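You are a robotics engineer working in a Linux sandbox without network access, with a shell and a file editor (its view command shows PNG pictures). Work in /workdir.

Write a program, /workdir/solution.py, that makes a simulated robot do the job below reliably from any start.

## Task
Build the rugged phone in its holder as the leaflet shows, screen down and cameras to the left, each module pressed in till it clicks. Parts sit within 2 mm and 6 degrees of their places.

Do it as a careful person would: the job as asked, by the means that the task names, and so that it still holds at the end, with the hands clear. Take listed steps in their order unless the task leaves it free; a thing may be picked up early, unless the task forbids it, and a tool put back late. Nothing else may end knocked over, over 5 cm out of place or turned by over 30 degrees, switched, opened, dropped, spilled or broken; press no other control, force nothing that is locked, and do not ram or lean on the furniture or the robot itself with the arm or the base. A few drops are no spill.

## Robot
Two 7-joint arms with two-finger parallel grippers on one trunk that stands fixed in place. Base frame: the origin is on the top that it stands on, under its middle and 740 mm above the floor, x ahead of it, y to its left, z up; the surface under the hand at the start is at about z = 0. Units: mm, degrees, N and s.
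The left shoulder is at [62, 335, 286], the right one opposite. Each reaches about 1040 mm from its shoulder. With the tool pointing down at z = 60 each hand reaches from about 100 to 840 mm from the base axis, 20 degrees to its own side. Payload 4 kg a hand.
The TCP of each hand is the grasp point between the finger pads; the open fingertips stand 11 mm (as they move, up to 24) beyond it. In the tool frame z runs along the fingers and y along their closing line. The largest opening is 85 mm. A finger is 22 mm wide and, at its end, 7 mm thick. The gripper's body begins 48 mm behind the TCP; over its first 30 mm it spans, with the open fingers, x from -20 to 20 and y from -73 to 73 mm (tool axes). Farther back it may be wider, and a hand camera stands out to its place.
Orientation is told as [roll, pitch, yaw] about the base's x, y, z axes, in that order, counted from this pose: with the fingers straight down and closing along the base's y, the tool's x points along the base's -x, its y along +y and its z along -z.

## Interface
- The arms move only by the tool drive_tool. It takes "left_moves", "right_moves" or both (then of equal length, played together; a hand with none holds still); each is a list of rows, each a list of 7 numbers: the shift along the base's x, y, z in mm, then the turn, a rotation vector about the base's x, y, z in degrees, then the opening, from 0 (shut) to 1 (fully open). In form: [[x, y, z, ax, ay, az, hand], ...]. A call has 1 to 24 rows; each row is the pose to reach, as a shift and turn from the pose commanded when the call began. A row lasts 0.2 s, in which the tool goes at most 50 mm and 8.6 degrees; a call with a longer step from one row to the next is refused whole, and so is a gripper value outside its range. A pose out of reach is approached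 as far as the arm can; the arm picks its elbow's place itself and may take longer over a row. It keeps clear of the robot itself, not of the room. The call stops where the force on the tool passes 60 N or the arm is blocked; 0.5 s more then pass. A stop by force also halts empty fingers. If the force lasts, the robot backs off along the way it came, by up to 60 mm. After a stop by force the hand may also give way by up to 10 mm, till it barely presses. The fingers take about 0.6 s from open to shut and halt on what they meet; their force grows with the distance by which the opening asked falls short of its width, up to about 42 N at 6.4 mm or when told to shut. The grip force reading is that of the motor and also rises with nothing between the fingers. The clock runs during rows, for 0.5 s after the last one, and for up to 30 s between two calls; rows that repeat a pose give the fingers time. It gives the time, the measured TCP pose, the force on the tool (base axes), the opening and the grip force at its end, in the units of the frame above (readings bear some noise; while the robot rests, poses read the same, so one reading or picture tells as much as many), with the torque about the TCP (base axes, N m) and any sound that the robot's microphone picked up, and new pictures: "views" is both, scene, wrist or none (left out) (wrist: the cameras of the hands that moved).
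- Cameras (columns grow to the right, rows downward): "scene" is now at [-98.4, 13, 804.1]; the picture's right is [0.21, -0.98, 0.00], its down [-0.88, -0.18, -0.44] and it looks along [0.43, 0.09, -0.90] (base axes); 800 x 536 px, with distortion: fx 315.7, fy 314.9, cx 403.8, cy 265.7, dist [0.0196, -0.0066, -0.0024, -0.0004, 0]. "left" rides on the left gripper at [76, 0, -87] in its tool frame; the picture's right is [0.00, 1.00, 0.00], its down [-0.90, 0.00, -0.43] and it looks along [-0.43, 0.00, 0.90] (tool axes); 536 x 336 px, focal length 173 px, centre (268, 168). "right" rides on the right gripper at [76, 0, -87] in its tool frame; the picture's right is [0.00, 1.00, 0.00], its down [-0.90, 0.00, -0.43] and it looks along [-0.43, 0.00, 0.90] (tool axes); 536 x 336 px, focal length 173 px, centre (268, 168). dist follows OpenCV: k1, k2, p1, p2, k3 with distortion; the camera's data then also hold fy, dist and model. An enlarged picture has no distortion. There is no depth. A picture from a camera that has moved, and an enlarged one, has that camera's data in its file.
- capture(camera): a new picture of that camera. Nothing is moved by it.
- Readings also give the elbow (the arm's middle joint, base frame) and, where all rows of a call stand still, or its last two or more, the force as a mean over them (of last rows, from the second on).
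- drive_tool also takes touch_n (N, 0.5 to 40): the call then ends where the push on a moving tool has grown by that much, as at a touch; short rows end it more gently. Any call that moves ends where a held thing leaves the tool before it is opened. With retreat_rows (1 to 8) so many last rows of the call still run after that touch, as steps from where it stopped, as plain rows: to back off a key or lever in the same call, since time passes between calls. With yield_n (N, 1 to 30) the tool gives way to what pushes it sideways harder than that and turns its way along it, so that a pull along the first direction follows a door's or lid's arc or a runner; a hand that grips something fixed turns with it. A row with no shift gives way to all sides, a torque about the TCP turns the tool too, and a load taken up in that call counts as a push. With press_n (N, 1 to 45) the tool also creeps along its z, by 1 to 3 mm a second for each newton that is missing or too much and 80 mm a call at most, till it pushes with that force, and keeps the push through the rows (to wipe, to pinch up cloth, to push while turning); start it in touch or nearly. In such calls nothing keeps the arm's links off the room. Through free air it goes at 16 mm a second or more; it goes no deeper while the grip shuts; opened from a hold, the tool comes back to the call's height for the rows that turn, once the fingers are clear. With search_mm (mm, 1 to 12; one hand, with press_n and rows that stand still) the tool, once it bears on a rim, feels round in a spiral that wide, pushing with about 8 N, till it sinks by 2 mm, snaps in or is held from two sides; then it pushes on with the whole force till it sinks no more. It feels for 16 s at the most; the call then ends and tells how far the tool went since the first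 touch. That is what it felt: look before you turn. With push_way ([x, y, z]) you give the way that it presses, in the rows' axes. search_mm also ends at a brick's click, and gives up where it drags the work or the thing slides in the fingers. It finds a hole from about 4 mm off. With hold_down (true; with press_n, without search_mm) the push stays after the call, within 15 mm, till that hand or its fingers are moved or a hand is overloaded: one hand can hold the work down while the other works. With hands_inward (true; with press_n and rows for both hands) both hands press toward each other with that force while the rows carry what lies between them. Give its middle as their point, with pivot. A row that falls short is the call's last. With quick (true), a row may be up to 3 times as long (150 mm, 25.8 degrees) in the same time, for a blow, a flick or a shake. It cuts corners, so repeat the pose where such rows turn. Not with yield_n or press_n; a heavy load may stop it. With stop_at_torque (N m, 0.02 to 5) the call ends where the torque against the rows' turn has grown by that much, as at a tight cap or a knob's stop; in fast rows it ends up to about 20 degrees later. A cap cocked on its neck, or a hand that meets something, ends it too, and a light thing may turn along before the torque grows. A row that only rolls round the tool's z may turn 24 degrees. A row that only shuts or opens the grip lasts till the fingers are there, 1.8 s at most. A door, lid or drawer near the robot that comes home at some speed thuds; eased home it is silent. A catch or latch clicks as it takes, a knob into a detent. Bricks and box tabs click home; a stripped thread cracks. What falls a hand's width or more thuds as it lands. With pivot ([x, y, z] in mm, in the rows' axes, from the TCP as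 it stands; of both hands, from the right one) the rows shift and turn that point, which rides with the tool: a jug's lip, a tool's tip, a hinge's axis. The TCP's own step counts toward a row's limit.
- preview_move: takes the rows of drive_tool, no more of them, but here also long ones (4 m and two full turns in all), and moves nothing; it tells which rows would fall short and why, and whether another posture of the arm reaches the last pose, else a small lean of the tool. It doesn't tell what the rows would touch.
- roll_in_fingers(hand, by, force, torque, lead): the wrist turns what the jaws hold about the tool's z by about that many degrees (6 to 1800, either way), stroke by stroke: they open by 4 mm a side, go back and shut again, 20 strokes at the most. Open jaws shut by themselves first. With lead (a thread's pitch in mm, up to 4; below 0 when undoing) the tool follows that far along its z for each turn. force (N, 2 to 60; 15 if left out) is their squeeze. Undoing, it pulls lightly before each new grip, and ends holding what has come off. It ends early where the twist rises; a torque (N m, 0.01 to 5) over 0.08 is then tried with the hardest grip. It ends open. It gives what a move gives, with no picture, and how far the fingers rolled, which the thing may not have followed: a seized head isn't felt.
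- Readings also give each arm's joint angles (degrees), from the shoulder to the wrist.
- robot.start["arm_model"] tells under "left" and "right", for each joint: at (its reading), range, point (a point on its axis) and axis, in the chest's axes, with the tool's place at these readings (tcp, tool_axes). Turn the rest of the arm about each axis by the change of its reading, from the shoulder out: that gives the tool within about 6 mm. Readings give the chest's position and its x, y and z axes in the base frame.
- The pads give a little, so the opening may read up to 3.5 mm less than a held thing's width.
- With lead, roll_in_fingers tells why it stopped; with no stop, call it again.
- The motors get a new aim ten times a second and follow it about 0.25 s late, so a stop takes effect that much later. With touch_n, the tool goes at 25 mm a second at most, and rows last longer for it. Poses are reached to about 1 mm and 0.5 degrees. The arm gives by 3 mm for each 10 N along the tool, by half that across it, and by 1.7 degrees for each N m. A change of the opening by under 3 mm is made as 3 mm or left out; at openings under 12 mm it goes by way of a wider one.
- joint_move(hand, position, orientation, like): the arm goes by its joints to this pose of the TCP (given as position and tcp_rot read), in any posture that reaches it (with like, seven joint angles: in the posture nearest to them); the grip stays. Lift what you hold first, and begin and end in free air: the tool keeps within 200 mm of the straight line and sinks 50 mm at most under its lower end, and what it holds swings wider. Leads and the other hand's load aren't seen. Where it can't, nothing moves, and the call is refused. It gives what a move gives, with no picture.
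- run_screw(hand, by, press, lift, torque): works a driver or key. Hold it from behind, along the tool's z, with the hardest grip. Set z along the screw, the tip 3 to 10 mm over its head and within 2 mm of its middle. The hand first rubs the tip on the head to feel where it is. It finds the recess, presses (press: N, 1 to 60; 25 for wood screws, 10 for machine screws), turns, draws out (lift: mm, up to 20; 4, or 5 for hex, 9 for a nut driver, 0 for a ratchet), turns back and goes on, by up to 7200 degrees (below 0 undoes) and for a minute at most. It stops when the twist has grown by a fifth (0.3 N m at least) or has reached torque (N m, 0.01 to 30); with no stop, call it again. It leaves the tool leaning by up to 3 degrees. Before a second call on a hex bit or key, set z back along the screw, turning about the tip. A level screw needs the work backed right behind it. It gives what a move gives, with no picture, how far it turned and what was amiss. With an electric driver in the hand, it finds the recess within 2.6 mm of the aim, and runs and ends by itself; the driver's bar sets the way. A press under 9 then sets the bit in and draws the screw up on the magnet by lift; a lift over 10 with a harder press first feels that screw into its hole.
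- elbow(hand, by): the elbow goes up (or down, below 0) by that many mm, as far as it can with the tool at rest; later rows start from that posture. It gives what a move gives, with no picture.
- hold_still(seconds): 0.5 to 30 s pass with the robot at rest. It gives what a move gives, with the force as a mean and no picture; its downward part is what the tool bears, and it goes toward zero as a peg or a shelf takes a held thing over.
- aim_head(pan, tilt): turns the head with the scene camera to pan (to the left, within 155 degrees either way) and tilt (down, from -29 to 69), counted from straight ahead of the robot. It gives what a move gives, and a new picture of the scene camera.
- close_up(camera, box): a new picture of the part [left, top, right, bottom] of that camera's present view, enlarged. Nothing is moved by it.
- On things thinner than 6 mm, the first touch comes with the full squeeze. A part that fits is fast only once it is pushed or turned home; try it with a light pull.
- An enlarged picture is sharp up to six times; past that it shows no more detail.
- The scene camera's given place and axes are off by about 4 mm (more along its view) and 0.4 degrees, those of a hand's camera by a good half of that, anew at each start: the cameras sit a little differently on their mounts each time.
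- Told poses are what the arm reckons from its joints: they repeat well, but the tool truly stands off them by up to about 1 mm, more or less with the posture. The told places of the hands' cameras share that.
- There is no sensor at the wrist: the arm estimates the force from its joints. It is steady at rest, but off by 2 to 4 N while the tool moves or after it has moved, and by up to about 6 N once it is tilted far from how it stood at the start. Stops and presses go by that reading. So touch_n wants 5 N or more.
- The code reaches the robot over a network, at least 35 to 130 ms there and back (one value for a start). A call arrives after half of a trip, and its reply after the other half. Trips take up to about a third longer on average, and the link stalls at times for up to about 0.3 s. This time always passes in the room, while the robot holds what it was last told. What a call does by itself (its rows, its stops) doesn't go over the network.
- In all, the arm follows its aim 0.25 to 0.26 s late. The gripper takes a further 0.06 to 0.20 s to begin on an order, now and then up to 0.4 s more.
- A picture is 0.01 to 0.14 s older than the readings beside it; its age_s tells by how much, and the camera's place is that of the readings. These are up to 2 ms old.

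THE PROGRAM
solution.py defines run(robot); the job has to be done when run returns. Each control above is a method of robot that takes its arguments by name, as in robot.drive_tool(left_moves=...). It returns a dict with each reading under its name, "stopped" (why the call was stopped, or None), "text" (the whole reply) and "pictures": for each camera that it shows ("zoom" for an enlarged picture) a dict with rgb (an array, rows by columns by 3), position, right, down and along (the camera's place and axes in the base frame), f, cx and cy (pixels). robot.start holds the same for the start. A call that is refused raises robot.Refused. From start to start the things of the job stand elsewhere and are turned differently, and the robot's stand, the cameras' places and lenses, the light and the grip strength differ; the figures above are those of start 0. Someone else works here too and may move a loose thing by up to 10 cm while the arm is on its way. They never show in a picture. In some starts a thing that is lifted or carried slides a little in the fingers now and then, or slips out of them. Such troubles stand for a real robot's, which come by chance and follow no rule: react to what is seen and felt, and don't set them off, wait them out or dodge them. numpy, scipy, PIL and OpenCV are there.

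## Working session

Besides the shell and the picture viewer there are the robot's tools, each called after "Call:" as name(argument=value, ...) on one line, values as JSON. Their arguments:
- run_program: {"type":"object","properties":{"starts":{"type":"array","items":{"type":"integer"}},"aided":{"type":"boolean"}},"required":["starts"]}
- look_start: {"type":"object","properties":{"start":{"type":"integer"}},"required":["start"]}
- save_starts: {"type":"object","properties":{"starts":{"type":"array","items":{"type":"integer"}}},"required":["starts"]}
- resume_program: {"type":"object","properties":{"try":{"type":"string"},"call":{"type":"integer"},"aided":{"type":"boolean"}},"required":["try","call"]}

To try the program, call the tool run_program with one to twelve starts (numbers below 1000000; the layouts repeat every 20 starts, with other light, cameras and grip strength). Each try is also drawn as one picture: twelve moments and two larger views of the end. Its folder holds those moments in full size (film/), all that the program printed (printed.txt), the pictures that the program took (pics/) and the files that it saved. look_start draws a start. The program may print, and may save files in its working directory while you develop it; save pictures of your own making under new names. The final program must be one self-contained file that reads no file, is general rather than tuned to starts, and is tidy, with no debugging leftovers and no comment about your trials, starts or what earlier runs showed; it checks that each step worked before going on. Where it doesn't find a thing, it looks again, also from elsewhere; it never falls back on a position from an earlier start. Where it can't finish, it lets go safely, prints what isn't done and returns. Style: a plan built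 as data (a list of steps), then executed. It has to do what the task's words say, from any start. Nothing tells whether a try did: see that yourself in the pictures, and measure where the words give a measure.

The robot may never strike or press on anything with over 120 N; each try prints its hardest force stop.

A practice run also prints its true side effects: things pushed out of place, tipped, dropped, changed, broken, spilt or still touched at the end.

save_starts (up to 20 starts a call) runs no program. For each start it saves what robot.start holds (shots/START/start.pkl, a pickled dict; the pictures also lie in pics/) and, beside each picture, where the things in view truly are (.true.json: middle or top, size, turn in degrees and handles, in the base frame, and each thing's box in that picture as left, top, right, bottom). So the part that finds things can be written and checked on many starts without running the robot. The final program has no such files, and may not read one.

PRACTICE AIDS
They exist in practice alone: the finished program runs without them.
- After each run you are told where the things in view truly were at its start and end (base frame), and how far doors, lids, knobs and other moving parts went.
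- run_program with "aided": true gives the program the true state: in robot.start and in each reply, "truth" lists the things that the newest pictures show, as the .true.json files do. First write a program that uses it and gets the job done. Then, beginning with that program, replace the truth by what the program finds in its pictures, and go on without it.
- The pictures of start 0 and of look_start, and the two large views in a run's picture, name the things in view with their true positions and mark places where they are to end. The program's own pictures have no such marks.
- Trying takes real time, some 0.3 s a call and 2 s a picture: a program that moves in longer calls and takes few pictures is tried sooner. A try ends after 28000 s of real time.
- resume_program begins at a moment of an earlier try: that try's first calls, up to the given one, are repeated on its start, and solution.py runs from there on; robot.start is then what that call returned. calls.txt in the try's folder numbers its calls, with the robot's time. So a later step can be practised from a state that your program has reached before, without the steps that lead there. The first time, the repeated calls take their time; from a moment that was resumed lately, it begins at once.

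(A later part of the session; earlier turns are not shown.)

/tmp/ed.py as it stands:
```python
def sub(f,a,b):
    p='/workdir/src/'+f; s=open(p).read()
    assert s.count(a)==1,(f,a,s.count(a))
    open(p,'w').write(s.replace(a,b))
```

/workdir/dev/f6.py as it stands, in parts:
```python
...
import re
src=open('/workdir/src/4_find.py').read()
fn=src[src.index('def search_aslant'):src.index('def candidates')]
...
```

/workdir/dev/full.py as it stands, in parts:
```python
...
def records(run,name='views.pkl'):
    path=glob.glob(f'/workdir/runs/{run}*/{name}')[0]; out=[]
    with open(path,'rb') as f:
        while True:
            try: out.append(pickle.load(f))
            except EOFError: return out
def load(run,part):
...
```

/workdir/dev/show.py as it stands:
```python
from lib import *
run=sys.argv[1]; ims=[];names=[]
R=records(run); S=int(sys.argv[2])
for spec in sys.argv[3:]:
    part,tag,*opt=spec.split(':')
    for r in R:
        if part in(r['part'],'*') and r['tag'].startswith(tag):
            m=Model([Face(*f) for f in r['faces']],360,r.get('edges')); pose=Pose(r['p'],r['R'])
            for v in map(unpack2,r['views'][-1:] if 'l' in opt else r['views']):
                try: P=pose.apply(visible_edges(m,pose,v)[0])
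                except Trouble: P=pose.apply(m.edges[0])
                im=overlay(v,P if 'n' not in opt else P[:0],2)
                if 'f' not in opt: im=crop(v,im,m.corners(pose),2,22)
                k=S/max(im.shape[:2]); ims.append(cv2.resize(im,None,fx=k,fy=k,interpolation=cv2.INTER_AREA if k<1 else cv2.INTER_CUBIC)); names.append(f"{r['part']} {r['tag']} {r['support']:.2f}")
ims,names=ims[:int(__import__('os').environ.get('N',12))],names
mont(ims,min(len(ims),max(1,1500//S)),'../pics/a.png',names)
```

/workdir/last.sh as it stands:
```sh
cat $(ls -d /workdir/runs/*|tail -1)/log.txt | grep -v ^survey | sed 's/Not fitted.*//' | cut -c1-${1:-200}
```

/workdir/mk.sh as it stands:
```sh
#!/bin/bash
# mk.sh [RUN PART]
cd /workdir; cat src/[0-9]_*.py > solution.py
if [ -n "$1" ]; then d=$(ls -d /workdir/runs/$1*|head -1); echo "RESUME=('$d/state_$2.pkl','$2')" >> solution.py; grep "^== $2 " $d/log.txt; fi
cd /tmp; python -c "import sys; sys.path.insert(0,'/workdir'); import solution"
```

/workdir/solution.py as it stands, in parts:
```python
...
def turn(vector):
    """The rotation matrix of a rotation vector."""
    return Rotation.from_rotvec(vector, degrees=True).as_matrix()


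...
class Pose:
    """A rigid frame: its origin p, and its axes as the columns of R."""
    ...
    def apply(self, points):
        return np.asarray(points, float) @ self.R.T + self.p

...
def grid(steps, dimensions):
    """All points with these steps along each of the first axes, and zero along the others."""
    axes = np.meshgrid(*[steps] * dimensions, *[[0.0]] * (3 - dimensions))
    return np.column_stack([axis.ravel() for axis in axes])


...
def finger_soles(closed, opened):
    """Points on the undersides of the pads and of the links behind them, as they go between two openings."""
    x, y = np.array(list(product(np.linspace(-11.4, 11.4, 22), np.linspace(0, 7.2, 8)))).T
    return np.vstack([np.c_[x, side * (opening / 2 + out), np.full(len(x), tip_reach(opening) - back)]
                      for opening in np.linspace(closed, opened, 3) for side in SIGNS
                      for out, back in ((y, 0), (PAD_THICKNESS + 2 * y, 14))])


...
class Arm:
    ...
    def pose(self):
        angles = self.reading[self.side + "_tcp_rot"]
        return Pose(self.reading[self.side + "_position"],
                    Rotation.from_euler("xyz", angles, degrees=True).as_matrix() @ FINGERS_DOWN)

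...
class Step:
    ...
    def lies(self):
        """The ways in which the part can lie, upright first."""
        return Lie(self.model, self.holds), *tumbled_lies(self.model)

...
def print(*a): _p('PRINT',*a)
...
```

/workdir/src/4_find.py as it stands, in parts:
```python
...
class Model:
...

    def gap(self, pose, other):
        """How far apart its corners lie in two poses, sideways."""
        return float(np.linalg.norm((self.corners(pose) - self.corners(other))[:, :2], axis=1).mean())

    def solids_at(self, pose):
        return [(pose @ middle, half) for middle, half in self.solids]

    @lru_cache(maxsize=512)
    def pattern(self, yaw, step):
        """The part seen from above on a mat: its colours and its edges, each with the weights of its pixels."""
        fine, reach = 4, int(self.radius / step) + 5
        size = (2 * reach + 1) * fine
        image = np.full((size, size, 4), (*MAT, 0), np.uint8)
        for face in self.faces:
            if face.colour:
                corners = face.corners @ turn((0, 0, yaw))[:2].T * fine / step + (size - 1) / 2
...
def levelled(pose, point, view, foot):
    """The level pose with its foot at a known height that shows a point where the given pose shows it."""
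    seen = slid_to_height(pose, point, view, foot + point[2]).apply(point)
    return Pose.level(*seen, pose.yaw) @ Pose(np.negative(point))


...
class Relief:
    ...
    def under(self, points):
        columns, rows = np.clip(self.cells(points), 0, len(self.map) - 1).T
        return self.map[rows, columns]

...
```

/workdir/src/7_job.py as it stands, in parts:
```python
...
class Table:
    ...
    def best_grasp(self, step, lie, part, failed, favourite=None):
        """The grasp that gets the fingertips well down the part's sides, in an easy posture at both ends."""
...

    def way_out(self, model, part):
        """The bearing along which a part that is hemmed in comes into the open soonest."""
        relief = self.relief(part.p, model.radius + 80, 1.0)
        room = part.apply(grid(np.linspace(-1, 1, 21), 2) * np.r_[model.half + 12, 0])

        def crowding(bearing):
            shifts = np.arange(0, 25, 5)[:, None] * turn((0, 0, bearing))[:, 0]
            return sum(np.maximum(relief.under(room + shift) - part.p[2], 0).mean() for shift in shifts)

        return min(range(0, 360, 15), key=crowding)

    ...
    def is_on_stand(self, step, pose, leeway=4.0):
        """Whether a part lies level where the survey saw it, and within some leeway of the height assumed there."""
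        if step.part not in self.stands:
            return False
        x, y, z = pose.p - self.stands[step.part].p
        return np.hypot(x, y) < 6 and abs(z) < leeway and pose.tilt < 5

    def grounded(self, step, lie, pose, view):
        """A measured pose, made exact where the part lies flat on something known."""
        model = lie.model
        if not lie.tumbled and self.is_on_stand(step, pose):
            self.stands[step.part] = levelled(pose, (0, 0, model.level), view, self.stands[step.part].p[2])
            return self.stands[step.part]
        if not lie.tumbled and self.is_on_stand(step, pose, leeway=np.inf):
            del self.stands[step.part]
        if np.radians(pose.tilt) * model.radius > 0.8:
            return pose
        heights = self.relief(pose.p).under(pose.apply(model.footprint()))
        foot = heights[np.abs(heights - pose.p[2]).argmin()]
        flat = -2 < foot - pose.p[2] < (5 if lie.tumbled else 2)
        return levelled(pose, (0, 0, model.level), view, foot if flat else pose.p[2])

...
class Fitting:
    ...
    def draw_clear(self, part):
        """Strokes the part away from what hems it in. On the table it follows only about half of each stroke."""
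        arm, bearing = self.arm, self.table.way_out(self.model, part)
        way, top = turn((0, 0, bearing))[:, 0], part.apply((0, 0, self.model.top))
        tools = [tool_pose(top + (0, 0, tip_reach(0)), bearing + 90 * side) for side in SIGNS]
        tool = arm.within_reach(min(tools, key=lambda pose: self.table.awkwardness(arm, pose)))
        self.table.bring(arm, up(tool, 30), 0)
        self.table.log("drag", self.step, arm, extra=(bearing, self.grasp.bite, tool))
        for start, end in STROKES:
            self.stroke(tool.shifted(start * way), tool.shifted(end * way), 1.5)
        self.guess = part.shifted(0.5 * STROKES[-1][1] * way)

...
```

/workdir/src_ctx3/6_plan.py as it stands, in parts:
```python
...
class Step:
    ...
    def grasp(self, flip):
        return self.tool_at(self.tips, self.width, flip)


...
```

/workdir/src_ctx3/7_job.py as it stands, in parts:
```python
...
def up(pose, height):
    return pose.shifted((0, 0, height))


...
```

```bash
cd /workdir; ./last.sh | cut -c1-180; cd dev; N=6 python show.py 048_start80 330 frame:second >/dev/null
```

```text
== reader call 780 real 924
1131 reader phone l (373.4 -20.4 20.76 y-90.1 t0.7) s=0.94  
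1138 reader first l (435.2 170.3 13.00 y-94.7 t0.0) s=0.95  
1140 reader second l (435.3 170.8 11.84 y-94.7 t2.0) s=0.98 0 
   V 798 ['go', 'follow'] [ 0.04 -0.33  0.    0.26] [435.1 170.3  55.1] w 22.1 g 0.0 F [-0.6, 1.0, -0.1]
   V 799 ['go', 'follow'] [ 0.    0.   -8.9   0.26] [435.5 170.6  46.4] w 22.1 g 0.1 F [0.9, 0.2, 0.4]
   V 800 ['go', 'follow'] [ 0.    0.   -9.1   0.26] [435.3 170.2  37.2] w 22.1 g 0.1 F [-0.7, -0.3, 0.9]
   V 801 ['pick', 'settle'] [0.   0.   0.   0.26] [435.  170.2  38.1] w 22.1 g 0.1 F [0.0, 0.3, 1.2]
   V 802 ['pick', 'settle'] [ 0.17 -0.15 -0.42  0.26] [435.4 170.1  37.4] w 22.1 g 0.0 F [0.2, 0.3, -0.5]
   V 803 ['pick', 'set_opening'] [0.   0.   0.   0.17] [435.4 170.1  37.4] w 13.9 g 0.1 F [0.3, 0.2, -0.5]
   V 804 ['pick', 'set_opening'] [0.  0.  0.  0.1] [435.4 170.1  37.3] w 11.5 g 17.4 F [0.2, 0.3, -0.5]
1150 reader gripped l  [-0.12 0.15 24.30 | t0.2] v 0 22 w11.5 g17 F[0 0 0]
1155 reader in hand l (372.9 4.1 45.92 y-90.0 t0.9) s=1.00 [-0.58 0.06 0.01 | 0.0 1.0 -0.0] 
1160 reader down l  [-0.15 0.22 -0.12 | 0.1 0.0 -0.0] 1.89 w11.5 g18 F[-1  0 -1]
1160 reader in hand l (373.1 4.0 38.04 y-90.0 t0.2) s=1.00 [0.01 0.00 0.00 | 0.1 0.0 0.0] 
1163 reader seated l (373.2 4.1 37.00 y-90.6 t0.9) s=1.00 [-0.22 -0.34 1.00 | -0.1 0.9 -0.5] 
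reader press [0.2 -0.9] -0.5:7 -0.3:12 -0.1:18 0.8:23snap 1.0:29 
PRINT Stopped at the camera window: enough. 
END real 983 rss 141
```

View /workdir/pics/a.png

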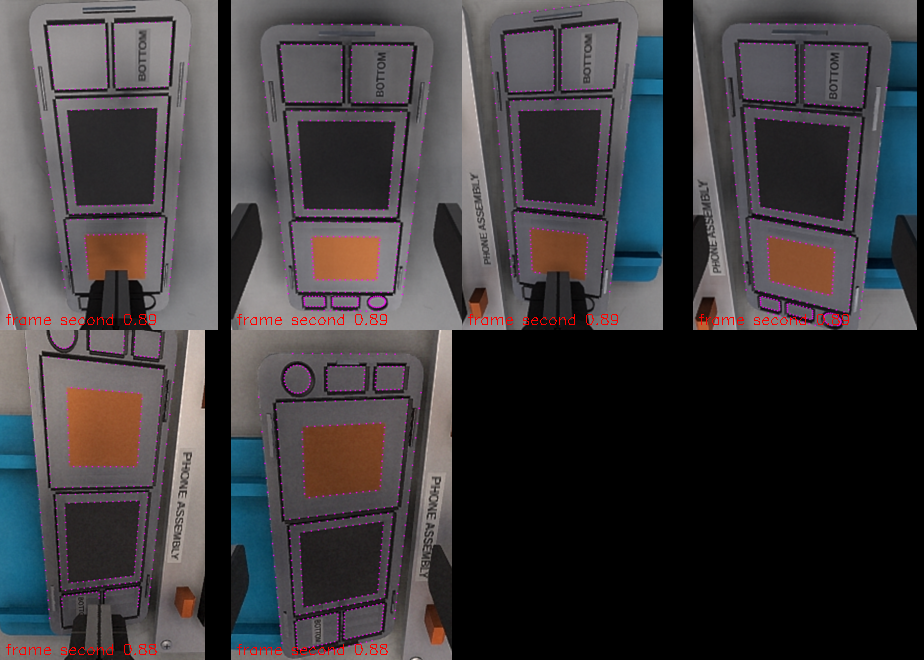

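```bash
cd /workdir/dev; python - <<'E'
from ed import sub
sub('7_job.py','''    def way_out(self, model, part):
        """The bearing along which a part that is hemmed in comes into the open soonest."""
        relief = self.relief(part.p, model.radius + 80, 1.0)
        room = part.apply(grid(np.linspace(-1, 1, 21), 2) * np.r_[model.half + 12, 0])

        def crowding(bearing):
            shifts = np.arange(0, 25, 5)[:, None] * turn((0, 0, bearing))[:, 0]
            return sum(np.maximum(relief.under(room + shift) - part.p[2], 0).mean() for shift in shifts)
''','''    def way_out(self, model, part, grasp):
        """The bearing along which a part that is hemmed in soonest has room for itself and for the fingers."""
        relief = self.relief(part.p, model.radius + 80, 1.0)
        rooms = (part.apply(grid(np.linspace(-1, 1, 21), 2) * np.r_[model.half + 12, 0]),
                 (part @ grasp.usual).apply(finger_soles(grasp.hold.width, grasp.hold.width + 10)))

        def crowding(bearing):
            shifts = np.arange(0, 25, 5)[:, None] * turn((0, 0, bearing))[:, 0]
            return sum(np.maximum(relief.under(room + shift) - room[:, 2], 0).mean() for room in rooms for shift in shifts)
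''')
sub('7_job.py','self.table.way_out(self.model, part)','self.table.way_out(self.model, part, self.grasp)')
sub('7_job.py','''        """A measured pose, made exact where the part lies flat on something known."""
        model = lie.model
        if not lie.tumbled and self.is_on_stand(step, pose):
            self.stands[step.part] = levelled(pose, (0, 0, model.level), view, self.stands[step.part].p[2])
            return self.stands[step.part]
''','''        """A measured pose, made exact where the part lies flat on something known.

        A stand that seems low tells of a hand that is higher than it reads, and has to go deeper.
        """
        model = lie.model
        if not lie.tumbled and self.is_on_stand(step, pose):
            foot = self.stands[step.part].p[2]
            self.stands[step.part] = levelled(pose, (0, 0, model.level), view, foot)
            return up(self.stands[step.part], np.clip(0.7 * (pose.p[2] - foot) - 0.3, -min(foot, 1.3), 0))
''')
sub('4_find.py','@lru_cache(maxsize=512)','@lru_cache(maxsize=192)')
E
python - <<'E'
from full import *
t,step=load('048_start80','frame')
for r in records('048_start80'):
    if r['tag']=='second' and r['part']=='frame':
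        p=Pose(r['p'],r['R']); g=t.best_grasp(step,step.lies[0],p,[]); print(round(g.bite,1),t.way_out(step.model,p,g),end=' | ')
E
cd ..; ./mk.sh 048_start80 frame; echo "ONLY='antenna'" >> solution.py
```

```text
7 0 | 2.4 180 | -5.8 180 | -5.7 180 | -5.7 180 | 1.4 195 | 1.4 195 | 1.0 210 | 2.3 210 | == frame call 22 real 320
```

Call:
resume_program(try="048_start80", call=22)

```text
start 80: the program ran to its end; ended at 381 s after 199 calls; force stops 0; side effects: none; picture: runs/050_start80/film.png
truly, at the start (base frame, mm): screen frame middle [247.0, -41.0, 16.0], turned -91.0 degrees; earpiece middle [254.0, 281.0, 16.0], turned -111.0 degrees; antenna block middle [302.0, 216.0, 16.0], turned -111.0 degrees; main board middle [304.0, -188.0, 16.0], turned -88.0 degrees; charge board middle [314.0, 267.0, 16.0], turned -99.0 degrees; loudspeaker middle [157.0, 144.0, 16.0], turned -102.0 degrees; copper shield middle [290.0, 165.0, 15.0], turned -106.0 degrees; card module middle [169.0, 195.0, 15.0], turned -98.0 degrees; large camera middle [241.0, 231.0, 17.0], turned -105.0 degrees; medium camera middle [193.0, 296.0, 16.0], turned -111.0 degrees; small camera middle [277.0, 115.0, 16.0], turned -103.0 degrees; phone cell middle [220.0, -189.0, 17.0], turned -90.0 degrees; charging coil middle [218.0, -265.0, 14.0], turned -87.0 degrees; red power link middle [228.0, 174.0, 17.0], turned -104.0 degrees; orange bridge ribbon middle [298.0, -292.0, 17.0], turned -91.0 degrees; green back cover middle [460.0, -107.0, 7.0], turned -91.0 degrees
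truly, at the end (base frame, mm): screen frame middle [373.0, -20.0, 23.0], turned -90.0 degrees; earpiece middle [254.0, 281.0, 16.0], turned -111.0 degrees; antenna block middle [391.0, 48.0, 27.0], turned -90.0 degrees; main board middle [304.0, -188.0, 16.0], turned -88.0 degrees; charge board middle [314.0, 267.0, 16.0], turned -99.0 degrees; loudspeaker middle [157.0, 144.0, 16.0], turned -102.0 degrees; copper shield middle [290.0, 165.0, 15.0], turned -106.0 degrees; card module middle [169.0, 195.0, 15.0], turned -98.0 degrees; large camera middle [241.0, 231.0, 17.0], turned -105.0 degrees; medium camera middle [193.0, 296.0, 16.0], turned -111.0 degrees; small camera middle [277.0, 115.0, 16.0], turned -103.0 degrees; phone cell middle [220.0, -189.0, 17.0], turned -90.0 degrees; charging coil middle [218.0, -265.0, 14.0], turned -87.0 degrees; red power link middle [228.0, 174.0, 17.0], turned -104.0 degrees; orange bridge ribbon middle [298.0, -292.0, 17.0], turned -91.0 degrees; green back cover middle [460.0, -107.0, 7.0], turned -91.0 degrees
```

```bash
cd /workdir; ./last.sh | cut -c1-180
```

```text
== frame call 22 real 22
48 frame phone l (372.9 -20.2 19.87 y-90.0 t0.3) s=1.00  
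54 frame first l (246.6 -40.4 13.00 y-90.8 t0.0) s=0.59  
57 frame second l (247.2 -41.3 13.27 y-91.5 t0.3) s=0.89 0 
65 frame gripped l  [-0.18 0.05 14.81 | t0.1] v 0 74 w63.9 g19 F[-1  0  0]
STOPPED 67.5 drive_tool ['fit', 'place', 'carry_over', 'follow', 'drive'] stopped in row 9 (left hand): the held thing left the tool; the comman [array([303., -30.,  49.])]
PRINT screen frame: the left arm did not finish a move: stopped in row 9 (left hand): the held thing left the tool; the commanded pose is now the measured one
HITS 0 [(0, 283, -37, 2, -90, 0, 0.62), (0, 283, -73, 2, 88, 0, 0.35)]
101 frame first l (285.0 -37.4 2.00 y-90.3 t0.0) s=0.63  
104 frame second l (284.1 -37.1 9.37 y-91.2 t16.9) s=0.89 0 
126 frame gripped l  [0.07 -0.39 23.11 | t0.7] v 0 67.50 w61.5 g2 F[ 2 -2  6]
PRINT screen frame: the fingers missed it
144 frame phone r (372.7 -20.5 19.78 y-90.0 t0.1) s=1.00  
150 frame first r (284.1 -36.4 2.00 y-91.3 t0.0) s=0.59  
153 frame second r (283.9 -37.3 9.66 y-91.1 t16.9) s=0.87 0 
175 frame gripped r  [11.74 0.07 22.99 | t1.0] v 0 67.50 w60.9 g3 F[ 3 -3  8]
PRINT screen frame: the fingers missed it
196 frame phone r (373.2 -20.0 19.55 y-90.0 t0.2) s=1.00  
202 frame first r (286.5 -38.0 2.00 y-91.1 t0.0) s=0.64  
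205 frame second r (285.1 -37.0 9.29 y-91.2 t16.6) s=0.89 0 
225 frame drag r  180 -5.23 [286.95 -37.03 39.46 | t0.0] w0.0 g29 F[ 0 -2  0]
PRINT screen frame: it had to be drawn into the open
274 frame first r (270.1 -32.5 2.00 y-91.2 t0.0) s=0.63  
277 frame second r (269.3 -33.7 9.87 y-90.2 t17.8) s=0.88 0 
301 frame gripped r  [-0.60 -0.56 19.28 | t0.3] v 0 74 w63.9 g19 F[ 1 -2  4]
304 frame in hand r (372.9 -20.0 34.16 y-90.0 t0.3) s=0.98 [-0.07 -0.49 0.00 | -0.2 -0.1 -0.0] 
312 frame down r  [0.08 -0.11 -0.31 | -0.1 -0.1 -0.0] 1.50 w63.9 g19 F[ 0 -1  0]
312 frame in hand r (373.3 -19.9 22.03 y-90.0 t0.2) s=0.98 [-0.06 -0.01 -0.00 | 0.0 0.1 0.0] 
315 frame seated r (373.4 -19.8 20.00 y-90.1 t0.2) s=0.98 [-0.30 0.19 0.00 | 0.0 -0.2 -0.1] 
frame press [-0.3 -0.1] 0.3:13 
== antenna call 177 real 269
331 antenna phone r (373.1 -20.0 19.92 y-89.9 t0.3) s=0.99  
338 antenna first r (301.8 216.1 13.00 y-111.9 t0.0) s=0.94  
341 antenna second r (301.6 215.8 12.87 y-110.7 t0.5) s=0.94 0 
355 antenna gripped r  [0.18 0.01 25.19 | t0.2] u 0 18 w8.1 g32 F[ 0 -2  0]
361 antenna in hand r (390.2 47.3 35.47 y-89.4 t0.6) s=1.00 [0.29 -0.41 0.00 | -0.5 0.2 0.4] 
368 antenna down r  [0.06 0.08 0.26 | 0.1 -0.1 0.0] 1.77 w8.1 g32 F[ 0 -1 -1]
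368 antenna in hand r (390.5 47.4 25.51 y-90.2 t2.2) s=0.88 [0.03 0.16 -0.01 | 2.3 -0.2 -0.3] 
371 antenna seated r (390.8 47.5 25.00 y-90.8 t0.3) s=0.87 [0.08 0.21 1.00 | 0.0 0.3 -0.9] 
antenna press [0.5 -0.8] 0.1:5snap 0.3:10 
PRINT Stopped at the earpiece: enough. 
END real 320 rss 233
```

```bash
cd /workdir; ./mk.sh
```

```text
(no output)
```

Call:
run_program(starts=[88,89,90,91,92,93,94,95,96,97,98,99])

```text
start 88: the program ran to its end; ended at 1350 s after 895 calls; force stops 0; side effects: none; picture: runs/051_start88/film.png
truly, at the start (base frame, mm): screen frame middle [214.0, -9.0, 16.0], turned -104.0 degrees; vibration coin motor middle [285.0, 269.0, 15.0], turned -120.0 degrees; earpiece middle [364.0, 289.0, 16.0], turned -123.0 degrees; antenna block middle [397.0, 216.0, 16.0], turned -123.0 degrees; main board middle [286.0, -206.0, 16.0], turned -66.0 degrees; charge board middle [420.0, 262.0, 16.0], turned -111.0 degrees; loudspeaker middle [240.0, 176.0, 16.0], turned -114.0 degrees; copper shield middle [375.0, 169.0, 15.0], turned -118.0 degrees; card module middle [263.0, 223.0, 15.0], turned -110.0 degrees; large camera middle [341.0, 242.0, 17.0], turned -117.0 degrees; medium camera middle [308.0, 316.0, 16.0], turned -123.0 degrees; small camera middle [352.0, 122.0, 16.0], turned -115.0 degrees; phone cell middle [209.0, -239.0, 17.0], turned -68.0 degrees; charging coil middle [235.0, -311.0, 14.0], turned -65.0 degrees; red power link middle [316.0, 190.0, 17.0], turned -116.0 degrees; orange bridge ribbon middle [319.0, -305.0, 17.0], turned -69.0 degrees
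truly, at the end (base frame, mm): screen frame middle [373.0, -20.0, 23.0], turned -90.0 degrees; vibration coin motor middle [355.0, 47.0, 26.0], turned -122.0 degrees; earpiece middle [373.0, 47.0, 27.0], turned -90.0 degrees; antenna block middle [391.0, 47.0, 27.0], turned -90.0 degrees; main board middle [373.0, 15.0, 27.0], turned -90.0 degrees; charge board middle [386.0, -79.0, 27.0], turned -90.0 degrees; loudspeaker middle [360.0, -79.0, 27.0], turned -90.0 degrees; copper shield middle [390.0, 11.0, 28.0], turned -90.0 degrees; card module middle [356.0, 11.0, 28.0], turned -90.0 degrees; large camera middle [356.0, 31.0, 29.0], turned -89.0 degrees; medium camera middle [373.0, 31.0, 29.0], turned -89.0 degrees; small camera middle [389.0, 31.0, 29.0], turned -90.0 degrees; red power link middle [359.0, -10.0, 29.0], turned -90.0 degrees; orange bridge ribbon middle [385.0, -38.0, 29.0], turned -90.0 degrees; green back cover middle [373.0, -20.0, 31.0], turned -90.0 degrees; camera window middle [373.0, 31.0, 38.0], turned -90.0 degrees

start 89: the program ran to its end; ended at 1281 s after 877 calls; force stops 0; side effects: none; picture: runs/051_start89/film.png
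truly, at the start (base frame, mm): screen frame middle [138.0, -111.0, 16.0], turned -17.0 degrees; earpiece middle [82.0, 192.0, 16.0], turned -50.0 degrees; main board middle [382.0, -242.0, 16.0], turned -83.0 degrees; charge board middle [124.0, 237.0, 16.0], turned -38.0 degrees; loudspeaker middle [156.0, 41.0, 16.0], turned -41.0 degrees; copper shield middle [201.0, 167.0, 15.0], turned -44.0 degrees; card module middle [117.0, 76.0, 15.0], turned -37.0 degrees; large camera middle [121.0, 156.0, 17.0], turned -44.0 degrees; medium camera middle [40.0, 146.0, 16.0], turned -50.0 degrees; small camera middle [239.0, 132.0, 16.0], turned -42.0 degrees; phone cell middle [298.0, -250.0, 17.0], turned -85.0 degrees; charging coil middle [302.0, -326.0, 14.0], turned -82.0 degrees; red power link middle [163.0, 117.0, 17.0], turned -43.0 degrees; orange bridge ribbon middle [385.0, -346.0, 17.0], turned -86.0 degrees; green back cover middle [350.0, 35.0, 7.0], turned -55.0 degrees; camera window middle [322.0, -387.0, 15.0], turned -80.0 degrees
truly, at the end (base frame, mm): screen frame middle [278.0, -33.0, 23.0], turned -45.0 degrees; main board middle [253.0, -8.0, 27.0], turned -45.0 degrees; copper shield middle [268.0, 2.0, 28.0], turned -46.0 degrees; small camera middle [253.0, 15.0, 29.0], turned -46.0 degrees; phone cell middle [291.0, -45.0, 28.0], turned -45.0 degrees; charging coil middle [288.0, -57.0, 32.0], turned -45.0 degrees; orange bridge ribbon middle [299.0, -37.0, 29.0], turned -45.0 degrees; green back cover middle [278.0, -33.0, 31.0], turned -45.0 degrees; camera window middle [242.0, 3.0, 38.0], turned -45.0 degrees; fingerprint reader middle [261.0, -16.0, 38.0], turned -41.0 degrees; orange finger grip middle [298.0, -52.0, 38.0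], turned -45.0 degrees

start 90: the program ran to its end; ended at 1294 s after 876 calls; force stops 0; side effects: none; picture: runs/051_start90/film.png
truly, at the start (base frame, mm): screen frame middle [252.0, -71.0, 16.0], turned -70.0 degrees; earpiece middle [277.0, 326.0, 16.0], turned -74.0 degrees; antenna block middle [354.0, 303.0, 16.0], turned -74.0 degrees; main board middle [365.0, -260.0, 16.0], turned -84.0 degrees; charge board middle [334.0, 350.0, 16.0], turned -63.0 degrees; loudspeaker middle [281.0, 158.0, 16.0], turned -65.0 degrees; copper shield middle [375.0, 255.0, 15.0], turned -69.0 degrees; card module middle [261.0, 206.0, 15.0], turned -61.0 degrees; large camera middle [297.0, 278.0, 17.0], turned -68.0 degrees; medium camera middle [220.0, 302.0, 16.0], turned -74.0 degrees; small camera middle [395.0, 207.0, 16.0], turned -66.0 degrees; phone cell middle [282.0, -268.0, 17.0], turned -86.0 degrees; charging coil middle [284.0, -344.0, 14.0], turned -83.0 degrees; red power link middle [320.0, 225.0, 17.0], turned -67.0 degrees; orange bridge ribbon middle [366.0, -365.0, 17.0], turned -87.0 degrees; green back cover middle [473.0, 0.0, 7.0], turned -86.0 degrees
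truly, at the end (base frame, mm): screen frame middle [373.0, -20.0, 23.0], turned -90.0 degrees; antenna block middle [391.0, 48.0, 27.0], turned -90.0 degrees; main board middle [373.0, 16.0, 27.0], turned -90.0 degrees; copper shield middle [390.0, 12.0, 28.0], turned -90.0 degrees; small camera middle [389.0, 31.0, 29.0], turned -90.0 degrees; green back cover middle [373.0, -20.0, 31.0], turned -90.0 degrees; camera window middle [373.0, 31.0, 38.0], turned -90.0 degrees; fingerprint reader middle [373.0, 4.0, 38.0], turned -63.0 degrees; orange finger grip middle [373.0, -48.0, 38.0], turned -90.0 degrees

start 91: the program ran to its end; ended at 1250 s after 871 calls; force stops 0; side effects: none; picture: runs/051_start91/film.png
truly, at the start (base frame, mm): screen frame middle [231.0, -71.0, 16.0], turned -102.0 degrees; earpiece middle [240.0, 326.0, 16.0], turned -65.0 degrees; main board middle [286.0, -242.0, 16.0], turned -74.0 degrees; charge board middle [292.0, 359.0, 16.0], turned -53.0 degrees; loudspeaker middle [272.0, 161.0, 16.0], turned -56.0 degrees; copper shield middle [348.0, 272.0, 15.0], turned -59.0 degrees; card module middle [244.0, 205.0, 15.0], turned -52.0 degrees; large camera middle [268.0, 282.0, 17.0], turned -58.0 degrees; medium camera middle [188.0, 292.0, 16.0], turned -65.0 degrees; phone cell middle [205.0, -263.0, 17.0], turned -76.0 degrees; charging coil middle [220.0, -338.0, 14.0], turned -73.0 degrees; red power link middle [299.0, 233.0, 17.0], turned -58.0 degrees; orange bridge ribbon middle [304.0, -344.0, 17.0], turned -77.0 degrees; green back cover middle [469.0, -35.0, 7.0], turned -91.0 degrees; camera window middle [249.0, -394.0, 15.0], turned -71.0 degrees; orange finger grip middle [355.0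, -331.0, 15.0], turned -74.0 degrees
truly, at the end (base frame, mm): screen frame middle [373.0, -20.0, 23.0], turned -90.0 degrees; earpiece middle [373.0, 48.0, 27.0], turned -90.0 degrees; main board middle [373.0, 16.0, 27.0], turned -90.0 degrees; charge board middle [386.0, -78.0, 27.0], turned -89.0 degrees; loudspeaker middle [360.0, -78.0, 27.0], turned -90.0 degrees; copper shield middle [390.0, 12.0, 28.0], turned -90.0 degrees; card module middle [356.0, 12.0, 28.0], turned -90.0 degrees; large camera middle [356.0, 31.0, 29.0], turned -89.0 degrees; medium camera middle [373.0, 31.0, 29.0], turned -90.0 degrees; phone cell middle [373.0, -38.0, 28.0], turned -90.0 degrees; charging coil middle [363.0, -44.0, 32.0], turned -90.0 degrees; red power link middle [359.0, -9.0, 29.0], turned -90.0 degrees; orange bridge ribbon middle [385.0, -38.0, 29.0], turned -90.0 degrees; green back cover middle [373.0, -20.0, 31.0], turned -90.0 degrees; camera window middle [373.0, 31.0, 38.0], turned -90.0 degrees; fingerprint reader middle [373.0, 4.0, 38.0], turned -63.0 degrees

start 92: the program ran to its end; ended at 1465 s after 1020 calls; force stops 0; side effects: none; picture: runs/051_start92/film.png
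truly, at the start (base frame, mm): screen frame middle [184.0, 129.0, 16.0], turned -117.0 degrees; vibration coin motor middle [254.0, 420.0, 15.0], turned -77.0 degrees; earpiece middle [298.0, 488.0, 16.0], turned -80.0 degrees; antenna block middle [373.0, 457.0, 16.0], turned -79.0 degrees; main board middle [240.0, -42.0, 16.0], turned -87.0 degrees; charge board middle [357.0, 507.0, 16.0], turned -68.0 degrees; loudspeaker middle [286.0, 321.0, 16.0], turned -71.0 degrees; copper shield middle [388.0, 408.0, 15.0], turned -74.0 degrees; card module middle [270.0, 370.0, 15.0], turned -67.0 degrees; large camera middle [314.0, 439.0, 17.0], turned -74.0 degrees; medium camera middle [239.0, 469.0, 16.0], turned -80.0 degrees; small camera middle [404.0, 358.0, 16.0], turned -72.0 degrees; phone cell middle [156.0, -46.0, 17.0], turned -88.0 degrees; charging coil middle [156.0, -122.0, 14.0], turned -85.0 degrees; red power link middle [331.0, 383.0, 17.0], turned -73.0 degrees; orange bridge ribbon middle [237.0, -146.0, 17.0], turned -89.0 degrees
truly, at the end (base frame, mm): screen frame middle [323.0, 130.0, 23.0], turned -90.0 degrees; vibration coin motor middle [305.0, 197.0, 26.0], turned -67.0 degrees; earpiece middle [323.0, 198.0, 27.0], turned -90.0 degrees; antenna block middle [340.0, 198.0, 27.0], turned -90.0 degrees; main board middle [323.0, 165.0, 27.0], turned -90.0 degrees; charge board middle [336.0, 72.0, 27.0], turned -88.0 degrees; loudspeaker middle [310.0, 71.0, 27.0], turned -90.0 degrees; copper shield middle [340.0, 161.0, 27.0], turned -91.0 degrees; card module middle [306.0, 162.0, 27.0], turned -89.0 degrees; large camera middle [314.0, 439.0, 17.0], turned -74.0 degrees; medium camera middle [323.0, 181.0, 29.0], turned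 -85.0 degrees; small camera middle [339.0, 181.0, 29.0], turned -92.0 degrees; phone cell middle [156.0, -46.0, 17.0], turned -88.0 degrees; charging coil middle [156.0, -122.0, 14.0], turned -85.0 degrees; red power link middle [331.0, 383.0, 17.0], turned -73.0 degrees; orange bridge ribbon middle [237.0, -146.0, 17.0], turned -89.0 degrees

start 93: the program ran to its end; ended at 1788 s after 1136 calls; force stops 0; side effects: none; picture: runs/051_start93/film.png
truly, at the start (base frame, mm): screen frame middle [236.0, -35.0, 16.0], turned -80.0 degrees; earpiece middle [269.0, 315.0, 16.0], turned -73.0 degrees; antenna block middle [347.0, 292.0, 16.0], turned -73.0 degrees; main board middle [328.0, -262.0, 16.0], turned -127.0 degrees; charge board middle [326.0, 340.0, 16.0], turned -62.0 degrees; loudspeaker middle [276.0, 147.0, 16.0], turned -64.0 degrees; copper shield middle [368.0, 245.0, 15.0], turned -68.0 degrees; card module middle [255.0, 194.0, 15.0], turned -61.0 degrees; large camera middle [291.0, 267.0, 17.0], turned -67.0 degrees; medium camera middle [213.0, 289.0, 16.0], turned -73.0 degrees; small camera middle [390.0, 198.0, 16.0], turned -66.0 degrees; phone cell middle [262.0, -211.0, 17.0], turned -129.0 degrees; charging coil middle [212.0, -268.0, 14.0], turned -126.0 degrees; red power link middle [314.0, 214.0, 17.0], turned -66.0 degrees; orange bridge ribbon middle [258.0, -339.0, 17.0], turned -130.0 degrees; green back cover middle [467.0, -46.0, 7.0], turned -80.0 degrees
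truly, at the end (base frame, mm): screen frame middle [373.0, -20.0, 23.0], turned -90.0 degrees; earpiece middle [373.0, 47.0, 27.0], turned -90.0 degrees; antenna block middle [391.0, 47.0, 27.0], turned -90.0 degrees; main board middle [373.0, 15.0, 27.0], turned -90.0 degrees; charge board middle [386.0, -79.0, 27.0], turned -90.0 degrees; loudspeaker middle [360.0, -79.0, 27.0], turned -90.0 degrees; copper shield middle [390.0, 11.0, 28.0], turned -90.0 degrees; large camera middle [356.0, 31.0, 29.0], turned -88.0 degrees; small camera middle [389.0, 31.0, 29.0], turned -90.0 degrees; phone cell middle [373.0, -38.0, 28.0], turned -90.0 degrees; red power link middle [359.0, -10.0, 29.0], turned -90.0 degrees; green back cover middle [373.0, -20.0, 31.0], turned -90.0 degrees; camera window middle [373.0, 31.0, 38.0], turned -90.0 degrees; fingerprint reader middle [373.0, 4.0, 38.0], turned -63.0 degrees; orange finger grip middle [373.0, -48.0, 38.0], turned -90.0 degrees

start 94: the program ran to its end; ended at 1213 s after 849 calls; force stops 0; side effects: none; picture: runs/051_start94/film.png
truly, at the start (base frame, mm): screen frame middle [218.0, 171.0, 16.0], turned -53.0 degrees; vibration coin motor middle [234.0, 462.0, 15.0], turned -125.0 degrees; earpiece middle [314.0, 475.0, 16.0], turned -128.0 degrees; antenna block middle [341.0, 399.0, 16.0], turned -127.0 degrees; main board middle [302.0, -51.0, 16.0], turned -115.0 degrees; charge board middle [368.0, 444.0, 16.0], turned -116.0 degrees; loudspeaker middle [182.0, 372.0, 16.0], turned -119.0 degrees; copper shield middle [315.0, 354.0, 15.0], turned -122.0 degrees; card module middle [208.0, 417.0, 15.0], turned -115.0 degrees; large camera middle [288.0, 431.0, 17.0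], turned -122.0 degrees; medium camera middle [261.0, 507.0, 16.0], turned -128.0 degrees; small camera middle [289.0, 309.0, 16.0], turned -120.0 degrees; phone cell middle [226.0, -14.0, 17.0], turned -117.0 degrees; charging coil middle [189.0, -81.0, 14.0], turned -114.0 degrees; red power link middle [258.0, 380.0, 17.0], turned -121.0 degrees; orange bridge ribbon middle [249.0, -141.0, 17.0], turned -118.0 degrees
truly, at the end (base frame, mm): screen frame middle [373.0, 180.0, 23.0], turned -90.0 degrees; earpiece middle [373.0, 248.0, 27.0], turned -90.0 degrees; charge board middle [386.0, 122.0, 27.0], turned -91.0 degrees; loudspeaker middle [360.0, 122.0, 27.0], turned -90.0 degrees; copper shield middle [390.0, 212.0, 28.0], turned -90.0 degrees; card module middle [356.0, 212.0, 28.0], turned -91.0 degrees; large camera middle [356.0, 231.0, 29.0], turned -89.0 degrees; medium camera middle [373.0, 231.0, 29.0], turned -91.0 degrees; small camera middle [389.0, 231.0, 29.0], turned -90.0 degrees; red power link middle [359.0, 191.0, 29.0], turned -90.0 degrees; green back cover middle [373.0, 180.0, 31.0], turned -90.0 degrees; camera window middle [373.0, 231.0, 38.0], turned -90.0 degrees; fingerprint reader middle [373.0, 204.0, 38.0], turned -125.0 degrees; orange finger grip middle [373.0, 152.0, 38.0], turned -90.0 degrees

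start 95: the program ran to its end; ended at 1216 s after 859 calls; force stops 0; side effects: none; picture: runs/051_start95/film.png
truly, at the start (base frame, mm): screen frame middle [256.0, 85.0, 16.0], turned -94.0 degrees; earpiece middle [425.0, 318.0, 16.0], turned -101.0 degrees; main board middle [400.0, -192.0, 16.0], turned -117.0 degrees; charge board middle [487.0, 313.0, 16.0], turned -90.0 degrees; loudspeaker middle [352.0, 167.0, 16.0], turned -93.0 degrees; copper shield middle [480.0, 210.0, 15.0], turned -96.0 degrees; card module middle [356.0, 219.0, 15.0], turned -89.0 degrees; large camera middle [422.0, 266.0, 17.0], turned -95.0 degrees; medium camera middle [364.0, 322.0, 16.0], turned -102.0 degrees; phone cell middle [326.0, -153.0, 17.0], turned -118.0 degrees; charging coil middle [287.0, -219.0, 14.0], turned -115.0 degrees; red power link middle [417.0, 208.0, 17.0], turned -95.0 degrees; orange bridge ribbon middle [345.0, -281.0, 17.0], turned -119.0 degrees; green back cover middle [473.0, 10.0, 7.0], turned -103.0 degrees; camera window middle [271.0, -280.0, 15.0], turned -113.0 degrees; fingerprint reader middle [414.0, 162.0, 15.0], turned -100.0 degrees
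truly, at the end (base frame, mm): screen frame middle [373.0, 30.0, 23.0], turned -90.0 degrees; earpiece middle [373.0, 98.0, 27.0], turned -91.0 degrees; main board middle [373.0, 66.0, 27.0], turned -89.0 degrees; charge board middle [386.0, -28.0, 27.0], turned -90.0 degrees; loudspeaker middle [360.0, -28.0, 27.0], turned -90.0 degrees; copper shield middle [390.0, 62.0, 28.0], turned -90.0 degrees; card module middle [356.0, 61.0, 28.0], turned -90.0 degrees; large camera middle [356.0, 81.0, 29.0], turned -89.0 degrees; medium camera middle [373.0, 81.0, 29.0], turned -89.0 degrees; phone cell middle [373.0, 12.0, 28.0], turned -90.0 degrees; red power link middle [360.0, 41.0, 29.0], turned -90.0 degrees; green back cover middle [373.0, 30.0, 31.0], turned -90.0 degrees; camera window middle [373.0, 81.0, 38.0], turned -90.0 degrees; fingerprint reader middle [373.0, 54.0, 38.0], turned -90.0 degrees; orange finger grip middle [373.0, 2.0, 38.0], turned -90.0 degrees

start 96: the program ran to its end; ended at 1591 s after 944 calls; force stops 0; side effects: none; picture: runs/051_start96/film.png
truly, at the start (base frame, mm): screen frame middle [206.0, 8.0, 16.0], turned -91.0 degrees; vibration coin motor middle [350.0, 377.0, 15.0], turned -133.0 degrees; earpiece middle [431.0, 379.0, 16.0], turned -135.0 degrees; antenna block middle [447.0, 300.0, 16.0], turned -135.0 degrees; main board middle [403.0, -193.0, 16.0], turned -109.0 degrees; charge board middle [479.0, 341.0, 16.0], turned -124.0 degrees; loudspeaker middle [285.0, 295.0, 16.0], turned -127.0 degrees; copper shield middle [415.0, 259.0, 15.0], turned -130.0 degrees; card module middle [318.0, 336.0, 15.0], turned -123.0 degrees; large camera middle [398.0, 338.0, 17.0], turned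 -129.0 degrees; medium camera middle [382.0, 418.0, 16.0], turned -136.0 degrees; small camera middle [383.0, 218.0, 16.0], turned -128.0 degrees; phone cell middle [324.0, -165.0, 17.0], turned -110.0 degrees; charging coil middle [294.0, -235.0, 14.0], turned -107.0 degrees; red power link middle [363.0, 293.0, 17.0], turned -128.0 degrees; orange bridge ribbon middle [361.0, -288.0, 17.0], turned -111.0 degrees
truly, at the end (base frame, mm): screen frame middle [373.0, 30.0, 23.0], turned -90.0 degrees; vibration coin motor middle [355.0, 97.0, 26.0], turned -107.0 degrees; earpiece middle [373.0, 97.0, 27.0], turned -90.0 degrees; antenna block middle [391.0, 97.0, 27.0], turned -90.0 degrees; main board middle [373.0, 65.0, 27.0], turned -91.0 degrees; charge board middle [386.0, -29.0, 27.0], turned -90.0 degrees; loudspeaker middle [360.0, -29.0, 27.0], turned -90.0 degrees; copper shield middle [390.0, 61.0, 28.0], turned -90.0 degrees; card module middle [356.0, 61.0, 28.0], turned -89.0 degrees; large camera middle [357.0, 81.0, 29.0], turned -89.0 degrees; medium camera middle [374.0, 81.0, 29.0], turned -180.0 degrees; small camera middle [390.0, 80.0, 29.0], turned -90.0 degrees; phone cell middle [373.0, 12.0, 28.0], turned -90.0 degrees; charging coil middle [363.0, 6.0, 32.0], turned -89.0 degrees; red power link middle [359.0, 40.0, 29.0], turned -90.0 degrees; orange bridge ribbon middle [385.0, 11.0, 29.0], turned -90.0 degrees

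start 97: the program ran to its end; ended at 1235 s after 882 calls; force stops 0; side effects: none; picture: runs/051_start97/film.png
truly, at the start (base frame, mm): screen frame middle [205.0, 151.0, 16.0], turned -83.0 degrees; vibration coin motor middle [206.0, 412.0, 15.0], turned -111.0 degrees; earpiece middle [280.0, 445.0, 16.0], turned -113.0 degrees; antenna block middle [325.0, 378.0, 16.0], turned -113.0 degrees; main board middle [303.0, -48.0, 16.0], turned -98.0 degrees; charge board middle [339.0, 428.0, 16.0], turned -102.0 degrees; loudspeaker middle [177.0, 312.0, 16.0], turned -105.0 degrees; copper shield middle [310.0, 328.0, 15.0], turned -108.0 degrees; card module middle [191.0, 362.0, 15.0], turned -101.0 degrees; large camera middle [265.0, 395.0, 17.0], turned -107.0 degrees; medium camera middle [220.0, 462.0, 16.0], turned -113.0 degrees; small camera middle [296.0, 278.0, 16.0], turned -106.0 degrees; phone cell middle [220.0, -34.0, 17.0], turned -100.0 degrees; charging coil middle [204.0, -109.0, 14.0], turned -97.0 degrees; red power link middle [249.0, 339.0, 17.0], turned -106.0 degrees; orange bridge ribbon middle [279.0, -149.0, 17.0], turned -101.0 degrees
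truly, at the end (base frame, mm): screen frame middle [373.0, 130.0, 23.0], turned -90.0 degrees; antenna block middle [391.0, 197.0, 27.0], turned -89.0 degrees; charge board middle [386.0, 71.0, 27.0], turned -90.0 degrees; copper shield middle [390.0, 161.0, 28.0], turned -90.0 degrees; green back cover middle [373.0, 130.0, 31.0], turned -90.0 degrees; camera window middle [373.0, 181.0, 38.0], turned -90.0 degrees; fingerprint reader middle [373.0, 154.0, 38.0], turned -114.0 degrees; orange finger grip middle [373.0, 102.0, 38.0], turned -90.0 degrees

start 98: the program ran to its end; ended at 1272 s after 877 calls; force stops 0; side effects: none; picture: runs/051_start98/film.png
truly, at the start (base frame, mm): screen frame middle [212.0, 207.0, 16.0], turned -76.0 degrees; vibration coin motor middle [217.0, 467.0, 15.0], turned -109.0 degrees; earpiece middle [289.0, 502.0, 16.0], turned -111.0 degrees; antenna block middle [337.0, 437.0, 16.0], turned -111.0 degrees; main board middle [416.0, 31.0, 16.0], turned -91.0 degrees; charge board middle [350.0, 487.0, 16.0], turned -100.0 degrees; loudspeaker middle [192.0, 366.0, 16.0], turned -102.0 degrees; copper shield middle [325.0, 386.0, 15.0], turned -106.0 degrees; card module middle [204.0, 416.0, 15.0], turned -98.0 degrees; large camera middle [277.0, 452.0, 17.0], turned -105.0 degrees; medium camera middle [229.0, 517.0, 16.0], turned -111.0 degrees; small camera middle [312.0, 336.0, 16.0], turned -104.0 degrees; phone cell middle [333.0, 33.0, 17.0], turned -92.0 degrees; charging coil middle [327.0, -43.0, 14.0], turned -89.0 degrees; red power link middle [263.0, 395.0, 17.0], turned -104.0 degrees; orange bridge ribbon middle [406.0, -72.0, 17.0], turned -93.0 degrees
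truly, at the end (base frame, mm): screen frame middle [373.0, 180.0, 23.0], turned -90.0 degrees; main board middle [373.0, 216.0, 27.0], turned -90.0 degrees; charge board middle [386.0, 122.0, 27.0], turned -90.0 degrees; loudspeaker middle [360.0, 122.0, 27.0], turned -91.0 degrees; copper shield middle [390.0, 212.0, 28.0], turned -90.0 degrees; card module middle [356.0, 212.0, 28.0], turned -90.0 degrees; large camera middle [356.0, 231.0, 29.0], turned -90.0 degrees; medium camera middle [373.0, 231.0, 29.0], turned -90.0 degrees; phone cell middle [373.0, 162.0, 28.0], turned -90.0 degrees; charging coil middle [363.0, 156.0, 32.0], turned -90.0 degrees; red power link middle [359.0, 191.0, 29.0], turned -90.0 degrees; orange bridge ribbon middle [386.0, 162.0, 29.0], turned -90.0 degrees; green back cover middle [373.0, 180.0, 31.0], turned -90.0 degrees; camera window middle [373.0, 231.0, 38.0], turned -90.0 degrees; fingerprint reader middle [373.0, 204.0, 38.0], turned -100.0 degrees; orange finger grip middle [373.0, 152.0, 38.0], turned -90.0 degrees

start 99: the program ran to its end; ended at 1330 s after 909 calls; force stops 0; side effects: none; picture: runs/051_start99/film.png
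truly, at the start (base frame, mm): screen frame middle [234.0, 30.0, 16.0], turned -84.0 degrees; earpiece middle [302.0, 348.0, 16.0], turned -91.0 degrees; antenna block middle [369.0, 303.0, 16.0], turned -91.0 degrees; main board middle [272.0, -240.0, 16.0], turned -60.0 degrees; charge board middle [364.0, 354.0, 16.0], turned -80.0 degrees; loudspeaker middle [256.0, 186.0, 16.0], turned -83.0 degrees; copper shield middle [374.0, 251.0, 15.0], turned -86.0 degrees; card module middle [251.0, 238.0, 15.0], turned -79.0 degrees; large camera middle [307.0, 296.0, 17.0], turned -85.0 degrees; medium camera middle [240.0, 342.0, 16.0], turned -92.0 degrees; small camera middle [380.0, 199.0, 16.0], turned -84.0 degrees; phone cell middle [199.0, -281.0, 17.0], turned -61.0 degrees; charging coil middle [233.0, -349.0, 14.0], turned -58.0 degrees; red power link middle [313.0, 239.0, 17.0], turned -84.0 degrees; orange bridge ribbon middle [316.0, -334.0, 17.0], turned -62.0 degrees; green back cover middle [485.0, -42.0, 7.0], turned -97.0 degrees
truly, at the end (base frame, mm): screen frame middle [373.0, -20.0, 23.0], turned -90.0 degrees; earpiece middle [373.0, 48.0, 27.0], turned -90.0 degrees; antenna block middle [391.0, 48.0, 27.0], turned -90.0 degrees; main board middle [373.0, 16.0, 27.0], turned -90.0 degrees; charge board middle [386.0, -78.0, 27.0], turned -89.0 degrees; loudspeaker middle [360.0, -78.0, 27.0], turned -90.0 degrees; copper shield middle [390.0, 12.0, 28.0], turned -91.0 degrees; large camera middle [356.0, 31.0, 29.0], turned -89.0 degrees; small camera middle [389.0, 31.0, 29.0], turned -90.0 degrees; red power link middle [359.0, -9.0, 29.0], turned -90.0 degrees; green back cover middle [373.0, -20.0, 31.0], turned -90.0 degrees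; camera window middle [373.0, 31.0, 38.0], turned -91.0 degrees; fingerprint reader middle [373.0, 4.0, 38.0], turned -84.0 degrees; orange finger grip middle [373.0, -48.0, 38.0], turned -90.0 degrees
```

```bash
cd /workdir; W=600 python dev/ev.py 051
```

```text
## 051_start88 20 steps END real 1563 rss 271
   card : SLIP L0 z5 .96 OK
## 051_start89 20 steps END real 1563 rss 271
## 051_start90 20 steps END real 1508 rss 271
## 051_start91 20 steps END real 1483 rss 271
## 051_start92 11 steps END real 1593 rss 271
   board : L0 z13 .81 OK HEARD pop snap HEARD pop snap
   medium : !it does not go into its seat L0 z26 .89 grip !the fingers missed it L0 z26 .89 !it does not go into its seat L0 z25 .89 grip !the fingers missed it L0 z26 .90 !it does not go into its seat L0 z27 .90 !ad to be drawn into the open L0 z25 .88 !it does not go into its seat L0 z26 .89 SLIP L0 z25 .88 !it does not go into its seat L0 z26 .89 grip !the fingers missed it L0 z27 .93 !it does not go into its seat L0 z27 .94 !ad to be drawn into the open L0 z25 .86 !it does not go into its seat L0 z26 .89 SLIP STOP:it could not be fitted.
## 051_start93 20 steps END real 2033 rss 271
   link : SLIP L1 z-0 .72 grip !the fingers missed it L1 z-0 .82 L0 z-3 .63 ?p L1 z-0 .84 L1 z-0 .62 TURN L4 z0 .68 TURN L4 z-0 .70 TURN L4 z-0 .71 TURN L4 z0 .72 TURN L0 z-0 .91 OK
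## 051_start94 20 steps END real 1480 rss 271
## 051_start95 20 steps END real 1421 rss 271
## 051_start96 17 steps END real 1831 rss 271
   antenna : SLIP L0 z4 .96 OK
   card : REFUSED joint_move L0 z13 .97 OK
   cover : SLIP survey L0 z20 t24 .54 ?p L0 z19 t24 .63 ?p L0 z17 t22 .61 ?p L0 z17 t23 .67 ?p survey L0 z17 t23 .66 ?p L0 z18 t23 .67 ?p L0 z17 t22 .68 ?p L0 z17 t22 .62 ?p STOP:it is not to be seen.
## 051_start97 20 steps END real 1490 rss 271
## 051_start98 20 steps END real 1538 rss 271
## 051_start99 20 steps END real 1539 rss 271
   board : SLIP L0 z3 t5 .83 OK
```

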